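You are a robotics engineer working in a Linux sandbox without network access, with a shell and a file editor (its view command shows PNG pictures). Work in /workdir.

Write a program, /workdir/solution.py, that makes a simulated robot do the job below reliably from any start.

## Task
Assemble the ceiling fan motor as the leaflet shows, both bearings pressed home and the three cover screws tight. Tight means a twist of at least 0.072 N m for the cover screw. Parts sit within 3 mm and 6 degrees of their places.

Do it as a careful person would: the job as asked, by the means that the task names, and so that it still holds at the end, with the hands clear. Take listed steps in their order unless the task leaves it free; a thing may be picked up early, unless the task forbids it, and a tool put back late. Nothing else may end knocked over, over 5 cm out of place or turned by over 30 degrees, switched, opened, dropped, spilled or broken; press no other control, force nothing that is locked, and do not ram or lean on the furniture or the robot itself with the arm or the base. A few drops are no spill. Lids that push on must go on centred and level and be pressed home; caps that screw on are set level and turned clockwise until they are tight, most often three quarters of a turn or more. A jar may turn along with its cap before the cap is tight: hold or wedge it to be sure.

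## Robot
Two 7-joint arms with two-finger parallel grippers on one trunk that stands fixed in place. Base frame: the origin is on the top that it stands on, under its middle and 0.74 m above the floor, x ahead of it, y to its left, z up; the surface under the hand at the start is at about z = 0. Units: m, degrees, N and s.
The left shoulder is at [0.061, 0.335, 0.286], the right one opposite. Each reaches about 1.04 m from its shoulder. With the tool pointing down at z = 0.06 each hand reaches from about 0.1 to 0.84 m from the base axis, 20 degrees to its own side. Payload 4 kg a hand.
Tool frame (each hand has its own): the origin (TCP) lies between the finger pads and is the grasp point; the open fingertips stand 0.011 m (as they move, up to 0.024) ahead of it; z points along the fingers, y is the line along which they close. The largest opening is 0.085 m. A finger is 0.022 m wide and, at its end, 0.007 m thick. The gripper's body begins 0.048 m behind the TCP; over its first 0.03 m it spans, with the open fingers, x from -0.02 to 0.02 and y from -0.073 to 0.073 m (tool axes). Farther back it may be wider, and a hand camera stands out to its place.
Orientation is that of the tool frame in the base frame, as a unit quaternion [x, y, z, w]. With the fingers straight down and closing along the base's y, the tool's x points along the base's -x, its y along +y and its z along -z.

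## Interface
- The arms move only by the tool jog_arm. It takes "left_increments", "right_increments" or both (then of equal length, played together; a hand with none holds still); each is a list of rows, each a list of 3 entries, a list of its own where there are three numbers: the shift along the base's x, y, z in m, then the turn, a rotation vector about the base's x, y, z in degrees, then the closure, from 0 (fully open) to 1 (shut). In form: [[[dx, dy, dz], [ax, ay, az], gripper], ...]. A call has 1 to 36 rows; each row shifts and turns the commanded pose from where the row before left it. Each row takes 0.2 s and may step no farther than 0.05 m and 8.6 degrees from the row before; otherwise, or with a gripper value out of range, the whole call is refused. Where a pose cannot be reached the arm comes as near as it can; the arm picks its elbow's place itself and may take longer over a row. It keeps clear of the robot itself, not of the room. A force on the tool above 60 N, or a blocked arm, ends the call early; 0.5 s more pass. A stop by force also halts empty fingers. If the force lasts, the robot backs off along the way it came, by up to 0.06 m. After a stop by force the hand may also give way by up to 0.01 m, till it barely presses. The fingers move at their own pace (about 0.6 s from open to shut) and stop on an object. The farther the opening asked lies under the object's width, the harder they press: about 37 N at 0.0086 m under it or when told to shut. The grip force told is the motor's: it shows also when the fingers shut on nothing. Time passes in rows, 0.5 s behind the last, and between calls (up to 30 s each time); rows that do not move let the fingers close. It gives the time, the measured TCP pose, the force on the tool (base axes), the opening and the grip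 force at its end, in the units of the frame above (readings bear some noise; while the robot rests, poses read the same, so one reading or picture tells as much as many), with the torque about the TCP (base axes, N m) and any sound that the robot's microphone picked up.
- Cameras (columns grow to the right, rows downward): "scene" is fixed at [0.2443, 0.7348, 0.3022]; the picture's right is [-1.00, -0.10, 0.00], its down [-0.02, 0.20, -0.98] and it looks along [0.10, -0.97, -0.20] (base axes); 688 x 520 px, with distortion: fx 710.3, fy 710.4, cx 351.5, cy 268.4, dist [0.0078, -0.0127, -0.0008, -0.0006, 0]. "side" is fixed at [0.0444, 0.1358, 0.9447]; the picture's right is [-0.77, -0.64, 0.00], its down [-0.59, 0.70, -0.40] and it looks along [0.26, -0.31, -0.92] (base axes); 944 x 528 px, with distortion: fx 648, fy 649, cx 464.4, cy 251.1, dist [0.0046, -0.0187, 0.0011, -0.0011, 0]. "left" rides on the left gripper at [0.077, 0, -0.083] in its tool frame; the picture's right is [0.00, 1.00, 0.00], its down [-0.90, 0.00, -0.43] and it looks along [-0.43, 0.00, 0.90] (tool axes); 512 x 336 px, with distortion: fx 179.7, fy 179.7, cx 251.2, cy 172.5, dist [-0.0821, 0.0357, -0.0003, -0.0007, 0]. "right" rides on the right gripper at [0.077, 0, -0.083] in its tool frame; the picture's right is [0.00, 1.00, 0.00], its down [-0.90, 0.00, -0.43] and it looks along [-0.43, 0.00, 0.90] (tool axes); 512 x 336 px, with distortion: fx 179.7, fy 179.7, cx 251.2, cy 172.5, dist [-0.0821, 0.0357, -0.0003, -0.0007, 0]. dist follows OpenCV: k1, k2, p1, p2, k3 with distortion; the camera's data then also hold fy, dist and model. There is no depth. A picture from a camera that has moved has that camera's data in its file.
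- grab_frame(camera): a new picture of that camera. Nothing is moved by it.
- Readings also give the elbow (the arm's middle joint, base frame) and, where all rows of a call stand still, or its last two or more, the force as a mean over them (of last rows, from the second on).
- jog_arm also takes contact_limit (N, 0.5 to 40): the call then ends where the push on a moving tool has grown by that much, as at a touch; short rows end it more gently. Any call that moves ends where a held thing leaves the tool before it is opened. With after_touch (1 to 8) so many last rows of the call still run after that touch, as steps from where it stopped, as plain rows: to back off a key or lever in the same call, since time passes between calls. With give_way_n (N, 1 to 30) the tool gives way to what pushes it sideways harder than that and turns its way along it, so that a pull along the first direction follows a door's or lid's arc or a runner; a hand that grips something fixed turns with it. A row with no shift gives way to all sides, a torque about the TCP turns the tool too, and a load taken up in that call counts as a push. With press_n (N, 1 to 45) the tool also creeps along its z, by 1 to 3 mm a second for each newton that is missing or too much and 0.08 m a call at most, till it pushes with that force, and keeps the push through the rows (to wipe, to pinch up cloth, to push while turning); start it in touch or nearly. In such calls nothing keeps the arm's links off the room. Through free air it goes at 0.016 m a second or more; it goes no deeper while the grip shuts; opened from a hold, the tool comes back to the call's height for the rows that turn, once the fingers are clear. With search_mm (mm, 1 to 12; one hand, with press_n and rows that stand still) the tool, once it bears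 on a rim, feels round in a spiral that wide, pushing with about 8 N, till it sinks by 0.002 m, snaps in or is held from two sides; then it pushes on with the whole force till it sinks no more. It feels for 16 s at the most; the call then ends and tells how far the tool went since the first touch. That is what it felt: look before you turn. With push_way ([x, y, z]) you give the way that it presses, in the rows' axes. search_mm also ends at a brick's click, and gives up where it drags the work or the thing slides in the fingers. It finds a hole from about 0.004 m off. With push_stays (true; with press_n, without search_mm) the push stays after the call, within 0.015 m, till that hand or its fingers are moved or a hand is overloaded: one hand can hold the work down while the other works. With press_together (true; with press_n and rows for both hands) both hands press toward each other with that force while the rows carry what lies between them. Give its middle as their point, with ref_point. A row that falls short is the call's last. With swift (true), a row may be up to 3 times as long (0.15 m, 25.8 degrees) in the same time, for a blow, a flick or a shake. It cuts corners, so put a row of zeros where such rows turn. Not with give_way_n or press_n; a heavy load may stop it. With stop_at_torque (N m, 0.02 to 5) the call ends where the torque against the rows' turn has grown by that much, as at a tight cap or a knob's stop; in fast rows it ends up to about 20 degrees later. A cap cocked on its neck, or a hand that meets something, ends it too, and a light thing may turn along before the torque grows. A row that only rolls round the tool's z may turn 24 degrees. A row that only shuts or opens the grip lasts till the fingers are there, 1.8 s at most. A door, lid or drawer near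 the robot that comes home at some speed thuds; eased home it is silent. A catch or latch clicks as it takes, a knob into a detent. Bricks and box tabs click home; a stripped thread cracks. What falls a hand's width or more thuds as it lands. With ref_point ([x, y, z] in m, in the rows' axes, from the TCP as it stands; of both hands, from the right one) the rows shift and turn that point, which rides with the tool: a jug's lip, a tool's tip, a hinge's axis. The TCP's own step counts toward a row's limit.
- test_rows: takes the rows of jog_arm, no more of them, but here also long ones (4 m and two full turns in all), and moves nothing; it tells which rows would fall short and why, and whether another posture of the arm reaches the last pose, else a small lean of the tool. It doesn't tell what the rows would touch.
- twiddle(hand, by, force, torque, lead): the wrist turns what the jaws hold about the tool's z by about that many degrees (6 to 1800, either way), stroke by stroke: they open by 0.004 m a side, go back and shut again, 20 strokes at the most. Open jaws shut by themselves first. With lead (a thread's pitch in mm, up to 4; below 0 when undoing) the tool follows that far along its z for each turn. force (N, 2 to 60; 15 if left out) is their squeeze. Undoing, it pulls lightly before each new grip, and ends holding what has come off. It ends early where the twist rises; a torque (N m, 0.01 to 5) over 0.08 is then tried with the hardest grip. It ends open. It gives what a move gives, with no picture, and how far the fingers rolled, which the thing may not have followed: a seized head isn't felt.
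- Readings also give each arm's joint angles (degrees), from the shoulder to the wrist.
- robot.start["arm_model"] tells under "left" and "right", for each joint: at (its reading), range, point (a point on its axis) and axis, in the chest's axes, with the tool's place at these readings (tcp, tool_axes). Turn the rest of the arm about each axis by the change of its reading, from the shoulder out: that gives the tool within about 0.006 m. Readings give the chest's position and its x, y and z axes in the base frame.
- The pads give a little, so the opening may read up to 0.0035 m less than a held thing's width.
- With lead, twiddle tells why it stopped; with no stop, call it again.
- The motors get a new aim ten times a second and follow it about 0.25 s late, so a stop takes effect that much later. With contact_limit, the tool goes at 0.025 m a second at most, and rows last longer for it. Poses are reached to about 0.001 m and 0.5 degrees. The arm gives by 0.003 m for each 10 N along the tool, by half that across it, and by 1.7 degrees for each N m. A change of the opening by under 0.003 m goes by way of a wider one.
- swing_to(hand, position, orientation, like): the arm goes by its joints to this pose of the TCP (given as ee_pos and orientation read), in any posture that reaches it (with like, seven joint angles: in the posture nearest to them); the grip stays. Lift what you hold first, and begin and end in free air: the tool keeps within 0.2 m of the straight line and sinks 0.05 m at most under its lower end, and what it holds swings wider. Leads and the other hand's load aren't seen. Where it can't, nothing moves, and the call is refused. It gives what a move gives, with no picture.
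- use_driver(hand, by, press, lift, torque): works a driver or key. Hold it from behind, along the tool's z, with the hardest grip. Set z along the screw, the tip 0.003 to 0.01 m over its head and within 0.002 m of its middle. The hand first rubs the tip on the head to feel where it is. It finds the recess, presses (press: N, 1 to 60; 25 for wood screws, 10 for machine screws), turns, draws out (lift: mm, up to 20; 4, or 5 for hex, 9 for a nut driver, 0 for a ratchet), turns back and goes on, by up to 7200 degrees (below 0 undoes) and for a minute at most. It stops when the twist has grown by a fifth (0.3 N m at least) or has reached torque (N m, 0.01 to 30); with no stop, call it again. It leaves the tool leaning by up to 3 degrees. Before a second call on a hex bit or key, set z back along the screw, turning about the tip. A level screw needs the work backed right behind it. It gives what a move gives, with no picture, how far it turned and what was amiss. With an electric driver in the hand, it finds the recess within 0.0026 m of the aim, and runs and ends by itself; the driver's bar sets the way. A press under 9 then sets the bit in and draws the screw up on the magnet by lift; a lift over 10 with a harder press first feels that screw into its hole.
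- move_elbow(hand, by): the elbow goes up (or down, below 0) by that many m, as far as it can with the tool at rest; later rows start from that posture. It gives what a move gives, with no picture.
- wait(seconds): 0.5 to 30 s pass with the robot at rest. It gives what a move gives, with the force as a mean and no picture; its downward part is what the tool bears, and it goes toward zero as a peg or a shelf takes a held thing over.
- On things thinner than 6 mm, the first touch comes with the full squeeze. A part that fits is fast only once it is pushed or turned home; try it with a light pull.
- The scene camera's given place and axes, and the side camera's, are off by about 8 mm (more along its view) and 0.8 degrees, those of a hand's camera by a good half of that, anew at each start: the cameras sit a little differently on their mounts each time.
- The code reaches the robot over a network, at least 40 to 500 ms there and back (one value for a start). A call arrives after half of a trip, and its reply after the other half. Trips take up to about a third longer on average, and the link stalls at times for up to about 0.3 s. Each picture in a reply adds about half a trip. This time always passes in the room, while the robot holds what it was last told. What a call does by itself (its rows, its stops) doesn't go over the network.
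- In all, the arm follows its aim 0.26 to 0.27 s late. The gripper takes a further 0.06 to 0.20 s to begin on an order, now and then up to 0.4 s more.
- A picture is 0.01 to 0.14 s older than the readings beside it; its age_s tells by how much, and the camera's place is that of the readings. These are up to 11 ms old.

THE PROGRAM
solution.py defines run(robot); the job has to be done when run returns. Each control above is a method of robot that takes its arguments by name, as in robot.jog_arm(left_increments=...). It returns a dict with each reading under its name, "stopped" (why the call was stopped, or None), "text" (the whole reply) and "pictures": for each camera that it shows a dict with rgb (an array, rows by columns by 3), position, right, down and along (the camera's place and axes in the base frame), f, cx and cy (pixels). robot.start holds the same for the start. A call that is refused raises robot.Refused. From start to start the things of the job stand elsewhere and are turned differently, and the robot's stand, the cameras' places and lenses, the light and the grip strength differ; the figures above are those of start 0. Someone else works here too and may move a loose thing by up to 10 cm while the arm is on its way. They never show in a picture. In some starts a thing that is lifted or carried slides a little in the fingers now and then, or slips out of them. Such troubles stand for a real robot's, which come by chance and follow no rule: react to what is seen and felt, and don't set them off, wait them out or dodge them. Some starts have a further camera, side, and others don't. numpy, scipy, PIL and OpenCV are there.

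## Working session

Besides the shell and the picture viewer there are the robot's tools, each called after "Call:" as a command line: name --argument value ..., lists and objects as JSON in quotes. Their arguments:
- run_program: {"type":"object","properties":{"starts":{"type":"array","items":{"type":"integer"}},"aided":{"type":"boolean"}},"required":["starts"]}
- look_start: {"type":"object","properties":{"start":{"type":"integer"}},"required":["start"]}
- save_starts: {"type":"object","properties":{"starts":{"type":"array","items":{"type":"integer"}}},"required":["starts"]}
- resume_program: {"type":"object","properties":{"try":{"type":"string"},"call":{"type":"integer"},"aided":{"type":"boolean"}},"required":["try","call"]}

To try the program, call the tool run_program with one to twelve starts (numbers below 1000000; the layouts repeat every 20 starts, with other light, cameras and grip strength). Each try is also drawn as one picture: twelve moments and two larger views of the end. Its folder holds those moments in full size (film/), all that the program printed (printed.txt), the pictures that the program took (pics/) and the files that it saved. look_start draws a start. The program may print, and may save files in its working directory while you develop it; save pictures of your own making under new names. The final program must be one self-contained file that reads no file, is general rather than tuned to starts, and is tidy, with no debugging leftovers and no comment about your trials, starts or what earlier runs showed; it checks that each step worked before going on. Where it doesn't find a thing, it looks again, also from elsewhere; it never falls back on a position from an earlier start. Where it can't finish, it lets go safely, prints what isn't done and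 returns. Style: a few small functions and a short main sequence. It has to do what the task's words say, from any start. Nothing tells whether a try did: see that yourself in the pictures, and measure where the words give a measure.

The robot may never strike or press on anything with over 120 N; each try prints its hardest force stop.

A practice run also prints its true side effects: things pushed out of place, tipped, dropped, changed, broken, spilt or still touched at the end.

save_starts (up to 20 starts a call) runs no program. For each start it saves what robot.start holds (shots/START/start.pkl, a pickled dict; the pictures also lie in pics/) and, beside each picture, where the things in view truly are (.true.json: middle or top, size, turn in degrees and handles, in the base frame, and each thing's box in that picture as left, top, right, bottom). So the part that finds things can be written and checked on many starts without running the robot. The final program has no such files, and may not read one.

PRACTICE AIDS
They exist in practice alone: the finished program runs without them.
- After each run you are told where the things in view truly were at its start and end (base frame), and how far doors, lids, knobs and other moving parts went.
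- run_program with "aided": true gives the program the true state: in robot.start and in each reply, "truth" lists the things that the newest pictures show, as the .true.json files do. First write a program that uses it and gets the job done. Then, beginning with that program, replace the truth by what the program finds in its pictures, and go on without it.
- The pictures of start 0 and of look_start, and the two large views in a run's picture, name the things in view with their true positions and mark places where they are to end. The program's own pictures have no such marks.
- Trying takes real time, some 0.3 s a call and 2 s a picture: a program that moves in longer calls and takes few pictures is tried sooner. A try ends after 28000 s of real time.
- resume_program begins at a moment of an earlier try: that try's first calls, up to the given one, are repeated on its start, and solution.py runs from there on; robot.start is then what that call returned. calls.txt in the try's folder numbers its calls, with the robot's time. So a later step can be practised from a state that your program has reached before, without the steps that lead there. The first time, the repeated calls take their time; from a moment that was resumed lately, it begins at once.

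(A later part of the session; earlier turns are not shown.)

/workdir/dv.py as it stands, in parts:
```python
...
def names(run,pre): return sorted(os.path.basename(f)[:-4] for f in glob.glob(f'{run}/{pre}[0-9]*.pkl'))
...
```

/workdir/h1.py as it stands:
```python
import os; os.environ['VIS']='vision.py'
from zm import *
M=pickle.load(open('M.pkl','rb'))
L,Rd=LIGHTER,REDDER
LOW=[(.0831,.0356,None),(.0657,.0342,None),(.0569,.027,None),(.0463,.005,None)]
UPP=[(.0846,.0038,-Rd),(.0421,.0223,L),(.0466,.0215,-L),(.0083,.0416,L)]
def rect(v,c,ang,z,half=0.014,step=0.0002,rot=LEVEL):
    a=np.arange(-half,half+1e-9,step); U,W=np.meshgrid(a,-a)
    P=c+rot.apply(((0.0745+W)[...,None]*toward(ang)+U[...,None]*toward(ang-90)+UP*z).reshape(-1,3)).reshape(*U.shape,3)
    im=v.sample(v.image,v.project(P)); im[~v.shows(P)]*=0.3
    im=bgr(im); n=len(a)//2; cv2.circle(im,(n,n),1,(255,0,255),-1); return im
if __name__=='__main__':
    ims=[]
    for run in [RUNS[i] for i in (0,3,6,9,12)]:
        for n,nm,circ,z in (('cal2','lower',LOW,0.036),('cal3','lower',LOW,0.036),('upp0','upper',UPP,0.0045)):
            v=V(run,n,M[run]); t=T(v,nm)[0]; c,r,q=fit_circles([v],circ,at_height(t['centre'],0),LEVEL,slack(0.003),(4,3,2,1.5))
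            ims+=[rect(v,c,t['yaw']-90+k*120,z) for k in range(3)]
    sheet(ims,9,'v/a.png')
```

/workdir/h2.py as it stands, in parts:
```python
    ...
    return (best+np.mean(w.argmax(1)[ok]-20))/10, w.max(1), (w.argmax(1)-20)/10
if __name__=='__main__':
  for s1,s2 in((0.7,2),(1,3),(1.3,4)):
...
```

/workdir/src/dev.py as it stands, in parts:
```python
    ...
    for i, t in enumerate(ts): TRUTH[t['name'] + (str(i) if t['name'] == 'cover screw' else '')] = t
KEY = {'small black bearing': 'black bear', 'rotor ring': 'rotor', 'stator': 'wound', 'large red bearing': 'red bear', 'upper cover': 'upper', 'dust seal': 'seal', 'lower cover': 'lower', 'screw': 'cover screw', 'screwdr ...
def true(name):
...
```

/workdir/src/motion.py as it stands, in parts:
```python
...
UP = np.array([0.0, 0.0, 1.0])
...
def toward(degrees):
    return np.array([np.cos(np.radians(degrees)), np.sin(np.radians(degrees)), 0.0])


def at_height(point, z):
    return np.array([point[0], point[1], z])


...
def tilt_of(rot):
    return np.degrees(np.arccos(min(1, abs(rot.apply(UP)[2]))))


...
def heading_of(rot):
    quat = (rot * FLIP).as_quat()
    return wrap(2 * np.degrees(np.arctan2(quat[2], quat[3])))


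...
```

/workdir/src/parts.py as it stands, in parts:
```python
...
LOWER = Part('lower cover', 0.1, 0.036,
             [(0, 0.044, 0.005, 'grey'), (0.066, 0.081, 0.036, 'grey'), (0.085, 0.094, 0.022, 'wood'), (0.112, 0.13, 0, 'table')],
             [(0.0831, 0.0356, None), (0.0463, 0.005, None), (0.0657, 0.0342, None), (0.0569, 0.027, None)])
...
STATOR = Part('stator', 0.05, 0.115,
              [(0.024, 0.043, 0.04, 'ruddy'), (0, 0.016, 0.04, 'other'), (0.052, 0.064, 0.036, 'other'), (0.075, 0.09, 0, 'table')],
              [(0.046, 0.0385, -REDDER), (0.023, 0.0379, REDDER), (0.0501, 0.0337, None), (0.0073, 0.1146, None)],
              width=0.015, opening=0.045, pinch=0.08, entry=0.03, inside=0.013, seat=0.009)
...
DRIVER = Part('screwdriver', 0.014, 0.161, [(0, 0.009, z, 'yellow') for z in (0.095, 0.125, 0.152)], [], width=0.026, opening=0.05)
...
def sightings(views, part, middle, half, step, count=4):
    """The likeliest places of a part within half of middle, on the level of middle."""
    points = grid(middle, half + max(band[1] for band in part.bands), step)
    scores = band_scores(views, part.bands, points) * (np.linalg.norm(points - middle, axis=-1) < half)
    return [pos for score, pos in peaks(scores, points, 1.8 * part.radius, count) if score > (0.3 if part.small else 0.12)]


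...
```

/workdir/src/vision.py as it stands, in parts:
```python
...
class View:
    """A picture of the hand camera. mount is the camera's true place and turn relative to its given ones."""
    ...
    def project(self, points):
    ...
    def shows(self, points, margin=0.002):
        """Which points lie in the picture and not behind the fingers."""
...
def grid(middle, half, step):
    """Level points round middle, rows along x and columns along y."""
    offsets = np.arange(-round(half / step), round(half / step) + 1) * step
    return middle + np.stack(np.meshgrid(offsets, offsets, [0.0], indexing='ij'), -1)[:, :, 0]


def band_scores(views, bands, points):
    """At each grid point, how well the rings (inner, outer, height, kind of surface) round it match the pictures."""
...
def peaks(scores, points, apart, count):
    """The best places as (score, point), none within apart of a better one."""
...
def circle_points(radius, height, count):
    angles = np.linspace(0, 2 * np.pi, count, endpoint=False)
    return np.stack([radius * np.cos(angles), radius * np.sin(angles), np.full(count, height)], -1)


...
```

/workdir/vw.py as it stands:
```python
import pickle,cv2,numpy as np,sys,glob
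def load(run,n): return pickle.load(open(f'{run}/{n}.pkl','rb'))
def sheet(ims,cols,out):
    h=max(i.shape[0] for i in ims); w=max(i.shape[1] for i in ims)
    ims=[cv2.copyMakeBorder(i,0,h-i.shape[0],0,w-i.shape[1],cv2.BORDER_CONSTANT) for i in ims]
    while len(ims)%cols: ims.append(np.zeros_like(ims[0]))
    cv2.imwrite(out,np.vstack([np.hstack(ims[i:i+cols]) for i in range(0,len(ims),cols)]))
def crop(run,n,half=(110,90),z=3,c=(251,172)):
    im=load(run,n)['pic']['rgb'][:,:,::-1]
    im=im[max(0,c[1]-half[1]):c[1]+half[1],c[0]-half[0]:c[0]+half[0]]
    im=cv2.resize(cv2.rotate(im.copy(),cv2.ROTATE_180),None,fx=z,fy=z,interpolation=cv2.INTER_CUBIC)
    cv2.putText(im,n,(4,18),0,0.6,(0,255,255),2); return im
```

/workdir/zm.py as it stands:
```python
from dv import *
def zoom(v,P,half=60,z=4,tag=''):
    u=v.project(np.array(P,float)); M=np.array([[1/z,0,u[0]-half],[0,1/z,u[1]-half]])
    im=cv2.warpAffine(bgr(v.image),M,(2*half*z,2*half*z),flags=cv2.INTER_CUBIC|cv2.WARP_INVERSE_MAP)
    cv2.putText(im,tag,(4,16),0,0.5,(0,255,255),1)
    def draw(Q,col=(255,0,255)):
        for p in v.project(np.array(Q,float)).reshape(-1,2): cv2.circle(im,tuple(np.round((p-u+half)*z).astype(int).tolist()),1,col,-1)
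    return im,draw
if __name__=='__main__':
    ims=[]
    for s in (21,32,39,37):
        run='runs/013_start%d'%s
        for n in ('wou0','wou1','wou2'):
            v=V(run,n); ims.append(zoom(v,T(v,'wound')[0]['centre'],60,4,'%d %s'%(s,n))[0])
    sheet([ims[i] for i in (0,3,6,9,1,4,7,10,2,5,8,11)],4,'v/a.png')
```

Call:
run_program --starts '[0,22,39]' --aided true

```text
start 0: the program ran to its end; ended at 790 s after 488 calls; force stops 0; side effects: none; picture: runs/014_start0/film.png
truly, at the start (base frame, m): rotor ring middle [0.251, -0.306, 0.009], turned 102.0 degrees; wound stator middle [0.43, -0.264, 0.061], turned -81.0 degrees; upper motor cover middle [0.415, 0.145, 0.021], turned -70.0 degrees; grey dust seal middle [0.231, -0.133, 0.005], turned 180.0 degrees; small black bearing middle [0.201, 0.006, 0.005], turned 68.0 degrees; large red bearing middle [0.187, 0.086, 0.006], turned 75.0 degrees; cover screw middle [0.505, -0.035, 0.041], turned -90.0 degrees; cover screw middle [0.505, -0.065, 0.041], turned -90.0 degrees; cover screw middle [0.505, -0.095, 0.041], turned -90.0 degrees; yellow screwdriver middle [0.505, -0.128, 0.083], turned -90.0 degrees; stator block middle [0.43, -0.264, 0.008], turned -81.0 degrees; ceiling fan motor leaflet middle [0.637, -0.08, 0.133], turned -90.0 degrees; lower motor cover middle [0.36, -0.08, 0.018], turned -90.0 degrees; yellow sleeve middle [0.32, 0.31, 0.03], turned -90.0 degrees; black sleeve middle [0.32, 0.35, 0.03], turned -90.0 degrees; shielded bearing middle [0.44, 0.4, 0.005], turned -90.0 degrees
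truly, at the end (base frame, m): rotor ring middle [0.358, -0.081, 0.036], turned 72.0 degrees; wound stator middle [0.359, -0.081, 0.066], turned -34.0 degrees; upper motor cover middle [0.401, 0.138, 0.021], turned -70.0 degrees; grey dust seal middle [0.231, -0.133, 0.005], turned 180.0 degrees; small black bearing middle [0.359, -0.081, 0.013], turned 37.0 degrees; large red bearing middle [0.376, -0.051, 0.056], turned 56.0 degrees; cover screw middle [0.505, -0.035, 0.041], turned -90.0 degrees; cover screw middle [0.505, -0.065, 0.041], turned -90.0 degrees; cover screw middle [0.505, -0.095, 0.041], turned -90.0 degrees; yellow sleeve middle [0.32, 0.31, 0.03], turned -90.0 degrees; black sleeve middle [0.32, 0.35, 0.03], turned -90.0 degrees; lower motor cover middle [0.359, -0.081, 0.018], turned -90.0 degrees; sleeve rack middle [0.32, 0.37, 0.014], turned -90.0 degrees; red sleeve middle [0.32, 0.39, 0.03], turned -90.0 degrees; shielded bearing middle [0.44, 0.4, 0.005], turned -90.0 degrees; yellow screwdriver middle [0.505, -0.128, 0.083], turned -90.0 degrees
! pick the large red bearing has moved | ! put_in the upper cover does not go in | ! put_in the upper cover does not go in | ! put_in the upper cover does not go in | ! put_in the upper cover does not go in | ! put_in the upper cover does not go in | FAILED the upper cover does not go in
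t 790.2 real 1208

start 22: the program ran to its end; ended at 31 s after 15 calls; force stops 0; side effects: none; picture: runs/014_start22/film.png
truly, at the start (base frame, m): rotor ring middle [0.187, -0.592, 0.009], turned 164.0 degrees; wound stator middle [0.459, -0.609, 0.056], turned -86.0 degrees; upper motor cover middle [0.423, -0.142, 0.021], turned -79.0 degrees; grey dust seal middle [0.151, -0.381, 0.005], turned 120.0 degrees; small black bearing middle [0.288, -0.184, 0.005], turned 179.0 degrees; large red bearing middle [0.207, -0.23, 0.006], turned -36.0 degrees; cover screw middle [0.505, -0.335, 0.041], turned -90.0 degrees; cover screw middle [0.505, -0.365, 0.041], turned -90.0 degrees; cover screw middle [0.505, -0.395, 0.041], turned -90.0 degrees; yellow sleeve middle [0.32, 0.01, 0.03], turned -90.0 degrees; yellow screwdriver middle [0.505, -0.428, 0.083], turned -90.0 degrees; black sleeve middle [0.32, 0.05, 0.03], turned -90.0 degrees; red sleeve middle [0.32, 0.09, 0.03], turned -90.0 degrees; sleeve rack middle [0.32, 0.07, 0.014], turned -90.0 degrees; blue sleeve middle [0.32, 0.13, 0.03], turned -90.0 degrees; stator block middle [0.473, -0.518, 0.008], turned -91.0 degrees
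truly, at the end (base frame, m): rotor ring middle [0.187, -0.592, 0.009], turned 164.0 degrees; wound stator middle [0.459, -0.609, 0.056], turned -86.0 degrees; upper motor cover middle [0.423, -0.142, 0.021], turned -79.0 degrees; grey dust seal middle [0.151, -0.381, 0.005], turned 120.0 degrees; small black bearing middle [0.288, -0.184, 0.005], turned 179.0 degrees; large red bearing middle [0.207, -0.23, 0.006], turned -36.0 degrees; cover screw middle [0.505, -0.335, 0.041], turned -90.0 degrees; cover screw middle [0.505, -0.365, 0.041], turned -90.0 degrees; cover screw middle [0.505, -0.395, 0.041], turned -90.0 degrees; yellow sleeve middle [0.32, 0.01, 0.03], turned -90.0 degrees; black sleeve middle [0.32, 0.05, 0.03], turned -90.0 degrees; red sleeve middle [0.32, 0.09, 0.03], turned -90.0 degrees; sleeve rack middle [0.32, 0.07, 0.014], turned -90.0 degrees; large stator middle [0.36, 0.27, 0.061], turned -90.0 degrees; blue sleeve middle [0.32, 0.13, 0.03], turned -90.0 degrees; stator leaflet middle [0.634, 0.27, 0.133], turned -90.0 degrees
FAILED the screwdriver is not to be seen
t 31.2 real 32

start 39: the program ran to its end; ended at 978 s after 516 calls; force stops 0; side effects: none; picture: runs/014_start39/film.png
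truly, at the start (base frame, m): rotor ring middle [0.186, -0.22, 0.009], turned -89.0 degrees; wound stator middle [0.427, -0.358, 0.056], turned -18.0 degrees; upper motor cover middle [0.424, 0.181, 0.021], turned -90.0 degrees; grey dust seal middle [0.294, 0.043, 0.005], turned -101.0 degrees; small black bearing middle [0.237, -0.116, 0.005], turned 12.0 degrees; large red bearing middle [0.21, 0.115, 0.006], turned 38.0 degrees; cover screw middle [0.505, -0.035, 0.041], turned -90.0 degrees; cover screw middle [0.505, -0.065, 0.041], turned -90.0 degrees; cover screw middle [0.505, -0.095, 0.041], turned -90.0 degrees; yellow screwdriver middle [0.505, -0.128, 0.083], turned -90.0 degrees; ceiling fan motor leaflet middle [0.637, -0.073, 0.133], turned -89.0 degrees; stator block middle [0.475, -0.291, 0.008], turned -89.0 degrees; lower motor cover middle [0.36, -0.08, 0.018], turned -90.0 degrees; yellow sleeve middle [0.32, 0.31, 0.03], turned -90.0 degrees; black sleeve middle [0.32, 0.35, 0.03], turned -90.0 degrees
truly, at the end (base frame, m): rotor ring middle [0.359, -0.082, 0.036], turned -100.0 degrees; wound stator middle [0.359, -0.081, 0.066], turned 30.0 degrees; upper motor cover middle [0.403, 0.15, 0.021], turned -86.0 degrees; grey dust seal middle [0.294, 0.043, 0.005], turned -101.0 degrees; small black bearing middle [0.359, -0.081, 0.013], turned 40.0 degrees; large red bearing middle [0.366, -0.047, 0.056], turned 43.0 degrees; cover screw middle [0.505, -0.035, 0.041], turned -90.0 degrees; cover screw middle [0.505, -0.065, 0.041], turned -90.0 degrees; cover screw middle [0.505, -0.095, 0.041], turned -90.0 degrees; yellow sleeve middle [0.32, 0.31, 0.03], turned -90.0 degrees; black sleeve middle [0.32, 0.35, 0.03], turned -90.0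 degrees; lower motor cover middle [0.359, -0.081, 0.018], turned -91.0 degrees; sleeve rack middle [0.32, 0.37, 0.014], turned -90.0 degrees; red sleeve middle [0.32, 0.39, 0.03], turned -90.0 degrees; shielded bearing middle [0.44, 0.4, 0.005], turned -90.0 degrees; yellow screwdriver middle [0.505, -0.128, 0.083], turned -90.0 degrees
! pick the stator has slid in the fingers | ! put_in the upper cover does not go in | ! put_in the upper cover does not go in | ! put_in the upper cover does not go in | ! put_in the upper cover does not go in | ! put_in the upper cover does not go in | FAILED the upper cover does not go in
t 977.5 real 1542
```

```bash
cd /workdir; awk '/fit_upper_cover/{n++} n<4' runs/014_start0/log.txt | grep -v "^ *[0-9.]* #[0-9]* p0" | cut -c1-250 | head -120
```

```text
  70.7 fit_circles ['calibrate'] shift [1.8 1.8 0. ] tilt 0.0 q 0.75
  70.7 fit_circles ['calibrate'] shift [ 0. -0.  0.] tilt 0.0 q 0.86
  70.7 calibrate err [-0.6  0.4  0. ] tilt 0.0/0 mount [-0.2  1.6 16.6] [-0.34  0.37  0.09]
  82.2 fit_circles ['measure'] shift [-0.5  0.5  0. ] tilt 0.0 q 1.00
  85.9 fit_circles ['measure'] shift [-0.3 -0.6  0. ] tilt 0.0 q 1.00
  89.0 fit_circles ['measure'] shift [0.  0.8 0. ] tilt 0.0 q 0.86
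  91.4 fit_circles ['measure'] shift [0.1 0.1 0. ] tilt 0.0 q 0.83
  91.4 find small black bearing [0.2015 0.0073 0.    ] err [0.5 1.3 0. ] tilt 0.0/0
  94.2 fit_circles ['pick'] shift [0.  0.1 0. ] tilt 0.0 q 0.71
 103.0 fit_circles ['look_in_hand'] shift [-0.6 -0.6  0.1] tilt 0.7 q 0.46
 103.0 look_in_hand small black bearing held [-1.   0.2 28.9] [ 0.021  0.009 -1.   ] w 0.0314 err [-0.   0.2 -0.3] tilt 0.7/0
 103.0 pick small black bearing hand roll 7 tilt 0
 106.3 fit_circles ['look_in_hand'] shift [-0.4  0.3 -0.2] tilt 1.3 q 0.34
 106.3 look_in_hand small black bearing held [-1.1 -0.3 29.1] [ 0.037  0.014 -0.999] w 0.0314 err [-0.5  1.  -0.4] tilt 1.3/0
 113.7 aim miss [-0.4 -0.3 -0.1]
 113.7 #81 jog_arm move/sink/sink {'contact_limit': 4} [0.3599, -0.0798, 0.0382] F [-0.4, 0.8, 2.0] w 0.0314 stopped in row 9 (right hand): the force on the tool changed by as much as was asked; the commanded pose now lies on the row's line, as far a
 116.1    sunk: foot [ 0.3599 -0.0797  0.0093] F [-0.4, 0.8, 2.0] T [0.01, 0.01, -0.02]
 116.1 insert small black bearing foot-target [ 0.5 -0.1] z 0.0093
 119.2 put_in small black bearing
 122.9 #88 jog_arm move/sink/sink {'contact_limit': 3} [0.3587, -0.08, 0.0434] F [-0.3, 0.3, 1.3] w 0.0158 stopped in row 7 (right hand): the force on the tool changed by as much as was asked; the commanded pose now lies on the row's line, as far alo
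 125.0 #89 jog_arm rest/press/press_home {'press_n': 25} [0.3592, -0.0801, 0.0423] F [-4.9, -4.0, 27.5] w 0.0159  {'heard': 'snap'}
 128.2 press excess 0.0001
 128.2 ===== fit_black_bearing done; call 90
 138.6 fit_circles ['view_motor'] shift [ 0.2 -0.   0. ] tilt 0.0 q 0.97
 138.6 view_motor [ 0.3597 -0.0796  0.    ] err [-0.3  0.4  0. ] tilt 0.0/0
 143.7 fit_circles ['measure'] shift [0.4 0.4 0. ] tilt 0.0 q 0.91
 143.7 find rotor ring [ 0.2509 -0.3062  0.    ] err [-0.1 -0.2  0. ] tilt 0.0/0
 147.9 fit_circles ['pick'] shift [-0.3 -0.1  0. ] tilt 0.0 q 0.72
 158.9 fit_circles ['look_in_hand'] shift [0.7 0.1 0.2] tilt 0.8 q 0.70
 158.9 look_in_hand rotor ring held [ -0.5 -56.7  28.6] [ 0.018  0.002 -1.   ] w 0.0142 err [0.4 0.6 0.3] tilt 0.8/0
 158.9 pick rotor ring hand roll 72 tilt 0
 163.8 fit_circles ['look_in_hand'] shift [ 0.  -0.2 -0.7] tilt 0.8 q 0.60
 163.8 look_in_hand rotor ring held [ -0.6 -56.5  29.3] [ 0.02  -0.007 -1.   ] w 0.0142 err [-0.2  0.5  1.1] tilt 0.8/1
 167.3 aim miss [-0.1  0.1  0.5]
 167.3 #124 jog_arm move/sink/sink {'contact_limit': 4} [0.4003, -0.1199, 0.0609] F [0.0, 0.2, -5.3] w 0.0142 stopped in row 9 (right hand): the force on the tool changed by as much as was asked; the commanded pose now lies on the row's line, as far 
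 169.8    sunk: foot [ 0.36   -0.0792  0.0322] F [0.0, 0.2, -5.3] T [-0.21, -0.2, 0.02]
 169.8 insert rotor ring foot-target [0.3 0.5] z 0.0322
 172.6 put_in rotor ring
 179.8 #135 jog_arm move/sink/sink {'contact_limit': 3} [0.3024, -0.0805, 0.0688] F [0.2, 0.6, 0.3] w 0.0003 stopped in row 8 (right hand): the force on the tool changed by as much as was asked; the commanded pose now lies on the row's line, as far a
 182.0 #136 jog_arm rest/press/press_home {'press_n': 25} [0.3023, -0.0804, 0.0687] F [-4.3, -3.8, 25.7] w 0.0003  {}
 185.1 press excess -0.0002
 192.5 #146 jog_arm move/sink/sink {'contact_limit': 3} [0.3887, -0.1292, 0.0687] F [-0.4, 0.3, 1.1] w 0.0003 stopped in row 9 (right hand): the force on the tool changed by as much as was asked; the commanded pose now lies on the row's line, as far 
 194.9 #147 jog_arm rest/press/press_home {'press_n': 25} [0.3889, -0.129, 0.0686] F [-4.5, -3.7, 23.9] w 0.0003  {}
 198.0 press excess -0.0003
 202.9 #154 jog_arm move/sink/sink {'contact_limit': 3} [0.3877, -0.0301, 0.0689] F [-0.3, 0.6, 0.6] w 0.0003 stopped in row 10 (right hand): the force on the tool changed by as much as was asked; the commanded pose now lies on the row's line, as far
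 205.4 #155 jog_arm rest/press/press_home {'press_n': 25} [0.3879, -0.0298, 0.0688] F [-4.9, -4.4, 23.6] w 0.0003  {}
 208.5 press excess -0.0001
 208.5 ===== fit_ring done; call 156
 218.9 fit_circles ['view_motor'] shift [0.2 0.3 0. ] tilt 0.0 q 1.00
 218.9 view_motor [ 0.3599 -0.0793  0.    ] err [-0.1  0.7  0. ] tilt 0.0/0
 236.5 fit_circles ['fit_stator'] shift [-0.9  0.7  2.9] tilt 2.3 q 0.33
 236.5 fit_circles ['fit_stator'] shift [ 0.2 -0.2  1.3] tilt 1.3 q 0.45
 236.5 fit_circles ['fit_stator'] shift [-0.2  0.3  0.5] tilt 0.7 q 0.49
 236.5 find stator [ 0.4295 -0.2643  0.0047] err [-0.4  0.4  1.2] tilt 0.7/0
 239.9 fit_circles ['pick'] shift [0.4 0.  0. ] tilt 0.7 q 0.43
 250.7 fit_circles ['look_in_hand'] shift [ 0.1  0.2 -0.6] tilt 0.5 q 0.45
 250.7 look_in_hand stator held [ -0.7  -0.2 105.8] [-0.004  0.    -1.   ] w 0.0149 err [-0.4  0.9 -0.3] tilt 0.5/0
 250.7 pick stator hand roll 4 tilt 0
 254.6 fit_circles ['look_in_hand'] shift [-0.2 -0.1 -0.1] tilt 0.3 q 0.42
 254.6 look_in_hand stator held [ -0.9  -0.2 105.9] [ 0.001  0.004 -1.   ] w 0.0149 err [ 0.   0.6 -0.6] tilt 0.3/0
 261.2 aim miss [-0.3  0.3  0.7]
 261.2 #200 jog_arm move/sink/sink {'contact_limit': 4} [0.3614, -0.0786, 0.1147] F [0.1, -0.3, -7.1] w 0.0149 stopped in row 20 (right hand): the force on the tool changed by as much as was asked; the commanded pose now lies on the row's line, as fa
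 266.0    sunk: foot [ 0.3603 -0.0788  0.0089] F [0.1, -0.3, -7.1] T [-0.04, -0.02, 0.02]
 266.0 insert stator foot-target [0.4 0.5] z 0.0089
 269.3 put_in stator
 274.0 #208 jog_arm move/sink/sink {'contact_limit': 3} [0.3607, -0.0786, 0.1477] F [-1.0, 0.5, 0.4] w 0.0001 stopped in row 11 (right hand): the force on the tool changed by as much as was asked; the commanded pose now lies on the row's line, as far
 276.9 #209 jog_arm rest/press/press_home {'press_n': 25} [0.3616, -0.0767, 0.1479] F [-2.5, -2.5, 24.6] w 0.0001  {}
 279.9 press excess 0.0000
 279.9 ===== fit_stator_in done; call 210
 289.9 fit_circles ['view_motor'] shift [-0.1 -0.   0. ] tilt 0.0 q 1.00
 289.9 view_motor [ 0.3598 -0.0793  0.    ] err [-0.2  0.7  0. ] tilt 0.0/0
 289.9 hole_angle 60.00
 289.9 fit_circles ['view_shaft'] shift [ 0.5  1.1 -0.1] tilt 0.0 q 0.23
 289.9 view_shaft shaft off [27.  24.6 -0.1] holes 60.0 true [-90.0]
 293.7 fit_circles ['measure'] shift [-0.4  0.1  0. ] tilt 0.0 q 1.00
 293.7 find large red bearing [0.1865 0.087  0.    ] err [-0.5  1.  -0.5] tilt 0.0/0
 296.3 fit_circles ['pick'] shift [0. 0. 0.] tilt 0.0 q 0.00
 296.3 pick TROUBLE the large red bearing has moved
 301.4 fit_circles ['measure'] shift [0.4 0.  0. ] tilt 0.0 q 0.97
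 301.4 find large red bearing [0.1299 0.062  0.    ] err [-0.1  1.  -0.5] tilt 0.0/0
 304.4 fit_circles ['pick'] shift [ 0.3 -0.   0. ] tilt 0.0 q 1.00
 315.9 fit_circles ['look_in_hand'] shift [ 0.9 -0.5  0.2] tilt 0.5 q 0.76
 315.9 look_in_hand large red bearing held [-0.9  0.1 24.3] [ 0.005  0.003 -1.   ] w 0.0346 err [0.2 1.4 0.3] tilt 0.5/0
 315.9 pick large red bearing hand roll -4 tilt 0
 319.7 fit_circles ['look_in_hand'] shift [-0.2 -0.4  0.2] tilt 1.4 q 0.72
 319.7 look_in_hand large red bearing held [-1.4  0.2 24.2] [ 0.03   0.006 -1.   ] w 0.0346 err [0.4 0.3 0.7] tilt 1.4/1
 323.8 aim miss [ 0.1  0.1 -0.5]
 335.3    sunk: foot [ 0.3874 -0.055   0.0514] F [0.2, 0.2, -1.1] T [0.0, 0.01, 0.02]
 335.3 insert large red bearing foot-target [ 0.7 -0.3] z 0.0514
 339.1 put_in large red bearing
 350.1 #267 jog_arm rest/press/press_home {'press_n': 25} [0.3896, -0.0525, 0.0829] F [-0.1, -0.9, 25.1] w 0.0211  {'heard': 'pop'}
 351.9 #268 jog_arm move/rise/press {} [0.3867, -0.0561, 0.146] F [0.1, 0.5, 0.9] w 0.0204  {'heard': 'snap'}
 354.1 press excess -0.0061
 354.1 ===== fit_red_bearing done; call 268
 364.6 fit_circles ['view_motor'] shift [0.1 0.  0. ] tilt 0.0 q 0.99
 364.6 view_motor [ 0.3598 -0.0793  0.    ] err [-0.2  0.7  0. ] tilt 0.0/0
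 364.6 hole_angle 60.00
 364.6 fit_circles ['view_shaft'] shift [ 0.3 -0.9 -0.2] tilt 0.0 q 0.32
 364.6 view_shaft shaft off [29.3 11.1 -0.2] holes 60.0 true [-90.0]
 368.6 fit_circles ['measure'] shift [-1.1 -1.1  0. ] tilt 0.0 q 1.00
 368.6 find upper cover [0.4143 0.1453 0.    ] err [-0.7  0.3  0. ] tilt 0.0/0
 371.2 fit_circles ['pick'] shift [ 0.4 -0.2  0. ] tilt 0.0 q 0.95
 371.2 hole_angle 79.90
```

```bash
cd /workdir && cat > dj.py <<'EOF'
import sys,glob,pickle,os,time
for f in ('motion','vision','parts'): exec(open('/workdir/src/%s.py'%f).read())
from vw import sheet
np.set_printoptions(precision=4,suppress=True,linewidth=170)
KEY = {'small black bearing': 'black bear', 'rotor ring': 'rotor', 'stator': 'wound', 'large red bearing': 'red bear', 'upper cover': 'upper', 'dust seal': 'seal', 'lower cover': 'lower', 'screw': 'cover screw', 'screwdriver': 'screwdr'}
def files(run,pat): return sorted(glob.glob('/workdir/runs/%s/p*%s*.pkl'%(run,pat)))
def V(f,m=None):
    if isinstance(f,tuple): f=glob.glob('/workdir/runs/%s/p%03d_*.pkl'%f)[0]
    d=pickle.load(open(f,'rb')); v=View(d['pic'],d['width'],d['mount'] if m is None else m); v.d=d; v.tag=f.split('/')[-2][-6:]+' '+os.path.basename(f)[:16]; return v
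def T(v,name): return [t for k,t in v.d['all'].items() if KEY.get(name,name) in k and 'leaflet' not in k]
def bgr(a): return np.clip(a,0,255).astype(np.uint8)[...,::-1].copy()
def full(v):
    im=bgr(v.image); cv2.putText(im,v.tag,(4,16),0,0.5,(0,255,255),1); return im
def zoom(v,P,half=60,z=4):
    u=v.project(np.array(P,float)); M=np.array([[1/z,0,u[0]-half],[0,1/z,u[1]-half]])
    im=cv2.warpAffine(bgr(v.image),M,(int(2*half*z),int(2*half*z)),flags=cv2.INTER_CUBIC|cv2.WARP_INVERSE_MAP)
    cv2.putText(im,v.tag,(4,16),0,0.45,(0,255,255),1)
    def draw(Q,col=(255,0,255)):
        for p in v.project(np.array(Q,float)).reshape(-1,2): cv2.circle(im,tuple(np.round((p-u+half)*z).astype(int).tolist()),1,col,-1)
    return im,draw
def held(v):
    R=Rot.from_quat(v.d['quat']); return v.tool_pos+R.apply(v.d['held'][0]), R*v.d['held'][1]
if __name__=='__main__':
    sheet([full(V((a.split(':')[0],int(n)))) for a in sys.argv[2:] for n in a.split(':')[1].split(',')],int(sys.argv[1]),'/workdir/v/a.png')
EOF
grep -n "stator\|look_in_hand" runs/014_start39/log.txt | sed -n 8,40p | cut -c1-200; ls runs/014_start0/*view_shaft* runs/014_start22/*.pkl; cat > a1.py <<'EOF'
from dj import *
ims=[]
for run in ('014_start0','014_start39'):
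    for f in files(run,'view_shaft')[:2]:
        v=V(f); c=at_height(v.d['centre'],0.124); im,draw=zoom(v,c-UP*0.03,60,3); draw(c+circle_points(0.0073,0,20)); ims.append(im)
for f in files('014_start39','look_in_hand')[4:8]:
    v=V(f); p,r=held(v); im,draw=zoom(v,p+r.apply(UP)*0.06,90,2)
    for c in STATOR.circles: draw(p+r.apply(circle_points(c[0],c[1],40)))
    ims.append(im)
sheet(ims,4,'v/a.png')
vs=[V(f) for f in files('014_start22','')]
print(sightings(vs,LOWER,np.array([0.061,-0.335,0])+0.35*toward(15),0.4,0.003,3))
P=grid(np.array([0.36,-0.38,0]),0.25,0.003); print(peaks(band_scores(vs,DRIVER.bands,P),P,0.05,2))
EOF
python a1.py
```

```text
52: 181.3 fit_circles ['look_in_hand'] shift [-0.1  1.8  0.1] tilt 1.0 q 0.57
53: 181.3 look_in_hand rotor ring held [ 3.  57.6 31. ] [-0.247 -0.008 -0.969] w 0.0139 err [ 0.3 -0.7 -0.1] tilt 1.0/0
55: 185.7 #129 p024_look_in_hand_put_in_place_fit_ring
56: 185.7 fit_circles ['look_in_hand'] shift [0.2 0.8 0. ] tilt 0.9 q 0.55
57: 185.7 look_in_hand rotor ring held [ 3.7 57.2 30.8] [-0.254  0.001 -0.967] w 0.0139 err [ 0.1 -0.5  0.1] tilt 0.9/1
73: 242.6 #171 p025_view_motor_fit_stator_in_run
74: 249.4 #175 p026_view_motor_fit_stator_in_run
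80: 269.4 fit_circles ['fit_stator'] shift [-4.6 -2.8 -1.8] tilt 17.9 q 0.39
81: 269.4 fit_circles ['fit_stator'] shift [ 0.4 -0.4 -0.3] tilt 18.4 q 0.40
82: 269.4 fit_circles ['fit_stator'] shift [-0.1 -0.   0.2] tilt 18.5 q 0.44
83: 269.4 find stator [ 0.4387 -0.3441  0.0002] err [-0.7  0.5 -1.3] tilt 18.5/19
84: 274.0 #191 p030_pick_place_fit_stator_in_run
86: 284.1 #198 p031_look_in_hand_pick_place_fit_stator_in
87: 284.1 fit_circles ['look_in_hand'] shift [-0.1  0.6  0. ] tilt 18.6 q 0.07
88: 284.1 look_in_hand TROUBLE the stator has slid in the fingers
89: 284.1 pick TROUBLE the stator has slid in the fingers
95: 313.3 fit_circles ['fit_stator'] shift [-1.4 -0.5 -2.4] tilt 2.7 q 0.26
96: 313.3 fit_circles ['fit_stator'] shift [ 0.3 -0.4 -1.6] tilt 3.1 q 0.30
97: 313.3 fit_circles ['fit_stator'] shift [0.  0.1 2.5] tilt 1.0 q 0.34
98: 313.3 find stator [ 0.4226 -0.3578 -0.0014] err [-0.3  0.3 -1.9] tilt 1.0/0
99: 316.7 #220 p035_pick_place_fit_stator_in_run
101: 330.7 #231 p036_look_in_hand_pick_place_fit_stator_in
102: 330.7 fit_circles ['look_in_hand'] shift [-0.9  0.9  0.9] tilt 0.4 q 0.42
103: 330.7 look_in_hand stator held [ -1.5   0.3 103.5] [ 0.016  0.006 -1.   ] w 0.0149 err [ 0.  -0.6 -0.5] tilt 0.4/0
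104: 330.7 pick stator hand roll 3 tilt 1
105: 335.6 #235 p037_look_in_hand_put_in_place_fit_stator_in
106: 335.6 fit_circles ['look_in_hand'] shift [ 0.3 -0.4  0. ] tilt 0.6 q 0.39
107: 335.6 look_in_hand stator held [ -1.6   0.7 103.5] [ 0.019 -0.004 -1.   ] w 0.0149 err [-0.5  0.2 -0.7] tilt 0.6/1
113: 354.6 insert stator foot-target [1.5 1. ] z 0.0084
114: 357.7 put_in stator
118: 368.3 ===== fit_stator_in done; call 251
131: 397.1 #274 p042_look_in_hand_pick_place_fit_red_bearing
132: 397.1 fit_circles ['look_in_hand'] shift [ 0.  -0.3  0.4] tilt 0.7 q 0.88
runs/014_start0/p033_view_motor_view_shaft_fit_red_bearing.pkl
runs/014_start0/p034_view_motor_view_shaft_fit_red_bearing.pkl
runs/014_start0/p041_view_motor_view_shaft_fit_upper_cover.pkl
runs/014_start0/p042_view_motor_view_shaft_fit_upper_cover.pkl
runs/014_start22/p001_overview_survey_run.pkl
runs/014_start22/p002_overview_survey_run.pkl
runs/014_start22/p003_overview_survey_run.pkl
runs/014_start22/p004_overview_survey_run.pkl
[array([ 0.3631, -0.3794,  0.    ])]
[(np.float32(0.28746584), array([ 0.507, -0.428,  0.   ])), (np.float32(2.9046209e-08), array([ 0.51 , -0.377,  0.   ]))]
```

View /workdir/v/a.png

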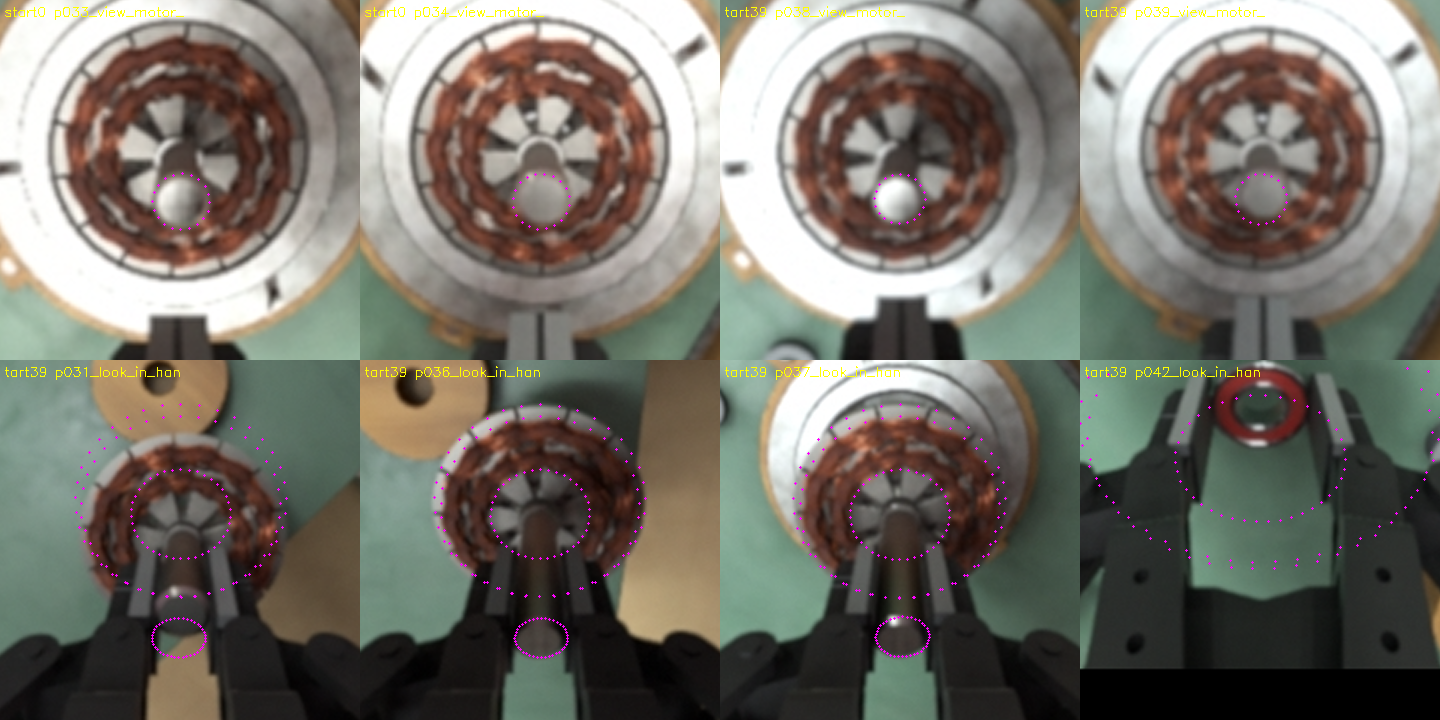

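```bash
cd /workdir && cat > a2.py <<'EOF'
from dj import *
for n in (30,31,32,36):
    v=V(('014_start39',n)); t=T(v,'stator')[0]; print(n,t, 'tool',v.tool_pos,heading_of(v.tool_rot),tilt_of(v.tool_rot),v.tool_rot.inv().apply(t['centre']-v.tool_pos),v.d['held'] and (v.d['held'][0],v.d['held'][1].apply(UP)),v.d['width'])
EOF
python a2.py; sed -n 84,94p runs/014_start39/log.txt | cut -c1-260; grep -n "upper cover\|sunk\|search" runs/014_start39/log.txt | sed -n 8,22p | cut -c1-260
```

```text
30 {'name': 'wound stator', 'centre': [0.427, -0.358, 0.056], 'size': [0.1, 0.1, 0.115], 'yaw': -18.0, 'tilt': 19, 'foot_top_z': [-0.02, 0.132]} tool [ 0.4036 -0.3812  0.1509] 44.8580883572983 18.38199884681313 [0.0013 0.0013 0.1004] None 0.0443
31 {'name': 'wound stator', 'centre': [0.423, -0.363, 0.085], 'size': [0.1, 0.1, 0.115], 'yaw': -14.0, 'tilt': 3, 'foot_top_z': [0.024, 0.146]} tool [ 0.4168 -0.3691  0.1294] 44.92534774641729 18.298698411938883 [-0.0056  0.0007  0.0449] (array([ 0.0004, -0.0004,  0.1042]), array([-0.0003, -0.004 , -1.    ])) 0.0149
32 {'name': 'wound stator', 'centre': [0.422, -0.358, 0.058], 'size': [0.1, 0.1, 0.115], 'yaw': -53.0, 'tilt': 0, 'foot_top_z': [0.0, 0.115]} tool [ 0.4265 -0.347   0.1863] -83.53773084337885 4.906205063758843 [0.0214 0.0053 0.1269] None 0.0453
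36 {'name': 'wound stator', 'centre': [0.421, -0.357, 0.087], 'size': [0.1, 0.1, 0.115], 'yaw': -53.0, 'tilt': 0, 'foot_top_z': [0.029, 0.145]} tool [ 0.4207 -0.357   0.1325] 0.20971818026328037 0.9814133875249639 [-0.0005 -0.      0.0455] (array([-0.0006,  0.0011,  0.1044]), array([ 0.0011, -0.0019, -1.    ])) 0.0149
 274.0 #191 p030_pick_place_fit_stator_in_run
 274.0 fit_circles ['pick'] shift [0.1 0.2 0. ] tilt 18.5 q 0.42
 284.1 #198 p031_look_in_hand_pick_place_fit_stator_in
 284.1 fit_circles ['look_in_hand'] shift [-0.1  0.6  0. ] tilt 18.6 q 0.07
 284.1 look_in_hand TROUBLE the stator has slid in the fingers
 284.1 pick TROUBLE the stator has slid in the fingers
 288.0 #202 jog_arm move/sink/sink {'contact_limit': 4} [0.4276, -0.3586, 0.1036] F [-0.6, 0.0, -6.4] w 0.0149 stopped in row 24 (right hand): the force on the tool changed by as much as was asked; the commanded pose now lies on the row's line, as far along as
 293.4    sunk: foot [ 0.427  -0.357  -0.0009] F [-0.6, 0.0, -6.4] T [0.01, 0.05, -0.01]
 301.6 #208 p032_inspect_find_pick
 308.5 #212 p033_inspect_find_pick
 313.3 #216 p034_inspect_find_pick
155: 453.8 find upper cover [0.4238 0.1804 0.    ] err [-0.2 -0.6  0. ] tilt 0.0/0
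161: 471.4 look_in_hand upper cover held [ 0.7  0.3 49.9] [ 0.001 -0.001 -1.   ] w 0.0422 err [-0.9 -0.1  0.5] tilt 0.3/0
162: 471.4 pick upper cover hand roll 5 tilt 0
165: 476.6 look_in_hand upper cover held [ 0.7  0.3 50.1] [ 0.002 -0.001 -1.   ] w 0.0422 err [-0.2  0.   0. ] tilt 0.1/0
168: 485.6    sunk: foot [ 0.3898 -0.0676  0.0949] F [1.1, 0.0, -1.0] T [0.05, 0.02, -0.04]
169: 485.6 #333 jog_arm rest/insert/put_in {'press_n': 10, 'search_mm': 4, 'push_way': [0, 0, -1]} [0.3907, -0.0641, 0.1369] F [0.2, 1.0, -1.4] w 0.0419 stopped in row 3 (right hand): it sank and bears again, or is held from two sides; the commanded pose is no
171: 491.3    sunk: foot [ 0.3888 -0.0632  0.0863] F [0.7, 0.6, -2.6] T [0.02, -0.01, 0.02]
172: 491.3 #335 jog_arm rest/insert/put_in {'press_n': 10, 'search_mm': 4, 'push_way': [0, 0, -1]} [0.391, -0.059, 0.1351] F [-0.2, 0.5, 5.1] w 0.0419  {'the right tool went since the first touch': [-0.0002, 0.0042, -0.0014]}
174: 510.2    sunk: foot [ 0.3885 -0.0578  0.0832] F [0.2, 1.3, -1.8] T [-0.01, 0.01, 0.0]
175: 510.2 #337 jog_arm rest/insert/put_in {'press_n': 10, 'search_mm': 4, 'push_way': [0, 0, -1]} [0.3922, -0.0527, 0.1296] F [2.5, 4.0, 5.1] w 0.0419  {'the right tool went since the first touch': [0.001, 0.0056, -0.004]}
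177: 528.9    sunk: foot [ 0.3884 -0.0526  0.0798] F [1.8, 1.8, -0.7] T [-0.03, 0.03, -0.01]
178: 528.9 #339 jog_arm rest/insert/put_in {'press_n': 10, 'search_mm': 4, 'push_way': [0, 0, -1]} [0.3932, -0.0468, 0.1276] F [0.8, 2.5, 4.7] w 0.0419  {'the right tool went since the first touch': [0.0016, 0.0069, -0.0027], 'heard': 'snap'}
179: 546.0 insert TROUBLE the upper cover does not go in
180: 546.0 put_in TROUBLE the upper cover does not go in
182: 556.3    sunk: foot [0.4244 0.1812 0.0457] F [-0.9, 0.0, -2.7] T [0.02, -0.03, -0.04]
```

```bash
cd /workdir && for r in 0 39; do grep "heard" runs/014_start$r/log.txt | sed -E 's/ stopped in row.*(\{.heard)/ \1/' | cut -c1-200 | head -12; echo; done; cat runs/014_start0/printed.txt | head -5; tail -3 runs/014_start0/calls.txt | cut -c1-200
```

```text
 125.0 #89 jog_arm rest/press/press_home {'press_n': 25} [0.3592, -0.0801, 0.0423] F [-4.9, -4.0, 27.5] w 0.0159  {'heard': 'snap'}
 350.1 #267 jog_arm rest/press/press_home {'press_n': 25} [0.3896, -0.0525, 0.0829] F [-0.1, -0.9, 25.1] w 0.0211  {'heard': 'pop'}
 351.9 #268 jog_arm move/rise/press {} [0.3867, -0.0561, 0.146] F [0.1, 0.5, 0.9] w 0.0204  {'heard': 'snap'}
 394.5 #305 jog_arm rest/insert/put_in {'press_n': 10, 'search_mm': 4, 'push_way': [0, 0, -1]} [0.3915, -0.066, 0.1391] F [0.9, 0.7, -1.5] w 0.0423 stopped in row 3 (right hand): it sank and bears aga
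 398.6 #306 jog_arm move/sink/sink {'contact_limit': 4} [0.3914, -0.0667, 0.1392] F [0.7, 0.1, -2.3] w 0.0423 {'heard': 'snap'}
 545.9 #390 jog_arm rest/insert/put_in {'press_n': 10, 'search_mm': 4, 'push_way': [0, 0, -1]} [0.3915, -0.0668, 0.1355] F [0.5, 0.2, -2.0] w 0.0423 stopped in row 3 (right hand): it sank and bears ag
 550.1 #391 jog_arm move/sink/sink {'contact_limit': 4} [0.3918, -0.0664, 0.1356] F [1.6, 0.3, -2.1] w 0.0423 {'heard': 'snap'}
 744.0 #479 jog_arm move/sink/sink {'contact_limit': 4} [0.4002, -0.0633, 0.1287] F [1.1, 0.0, -1.2] w 0.0421 {'heard': 'pop'}
 745.5 #480 jog_arm rest/insert/put_in {'press_n': 10, 'search_mm': 4, 'push_way': [0, 0, -1]} [0.4012, -0.0567, 0.1267] F [2.5, 1.7, 7.6] w 0.0421  {'the right tool went since the first touch': [0.00

 142.2 #96 jog_arm move/sink/sink {'contact_limit': 3} [0.3595, -0.0791, 0.0433] F [-0.5, -0.2, -0.2] w 0.0164 {'heard': 'snap'}
 432.9 #293 jog_arm rest/press/press_home {'press_n': 25} [0.3895, -0.0505, 0.0825] F [-1.5, -0.2, 25.3] w 0.0217  {'heard': 'pop'}
 435.4 #294 jog_arm move/rise/press {} [0.3874, -0.0532, 0.1458] F [0.2, 0.2, -0.5] w 0.0213  {'heard': 'snap'}
 483.4 #332 jog_arm move/sink/sink {'contact_limit': 4} [0.3899, -0.0685, 0.1453] F [1.1, 0.0, -1.0] w 0.0419 {'heard': 'pop'}
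 485.6 #333 jog_arm rest/insert/put_in {'press_n': 10, 'search_mm': 4, 'push_way': [0, 0, -1]} [0.3907, -0.0641, 0.1369] F [0.2, 1.0, -1.4] w 0.0419 stopped in row 3 (right hand): it sank and bears ag
 527.6 #338 jog_arm move/sink/sink {'contact_limit': 4} [0.3916, -0.0535, 0.1301] F [1.8, 1.8, -0.7] w 0.0419 {'heard': 'pop'}
 528.9 #339 jog_arm rest/insert/put_in {'press_n': 10, 'search_mm': 4, 'push_way': [0, 0, -1]} [0.3932, -0.0468, 0.1276] F [0.8, 2.5, 4.7] w 0.0419  {'the right tool went since the first touch': [0.00

! pick the large red bearing has moved | ! put_in the upper cover does not go in | ! put_in the upper cover does not go in | ! put_in the upper cover does not go in | ! put_in the upper cover does not go in | ! put_in the upper cover does not go in | FAILED the upper cover does not go in
t 790.2 real 1208
486 787.2 s jog_arm
487 788.6 s jog_arm
488 790.2 s jog_arm
```

```bash
cd /workdir && cat > d1.py <<'EOF'
from h1 import *
ims=[]
for run in [RUNS[i] for i in (0,4,6,7,12,13)]:
    row=[]
    for n in names(run,'cal'):
        v=V(run,n,M[run]); t=T(v,'screwdr')[0]; c=at_height(t['centre'],0.1)
        if v.shows(np.array([c+UP*0.065,c-UP*0.06])).all(): row.append((np.linalg.norm(v.eye-c),v,c,n))
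    for _,v,c,n in sorted(row,key=lambda r:r[0])[:2]:
        im,draw=zoom(v,c,60,2,run[-2:]+n); v.image=np.repeat(v.classes['yellow'][...,None]*255,3,-1); ims+=[im,zoom(v,c,60,2)[0]]
sheet(ims,6,'v/a.png')
EOF
python d1.py; python - <<'EOF'
from vw import *
sheet([load('runs/010_start0',n)['pic']['rgb'][:,:,::-1] for n in ('d1','d3','d0_5')],3,'v/b.png')
EOF
```

```text
(no output)
```

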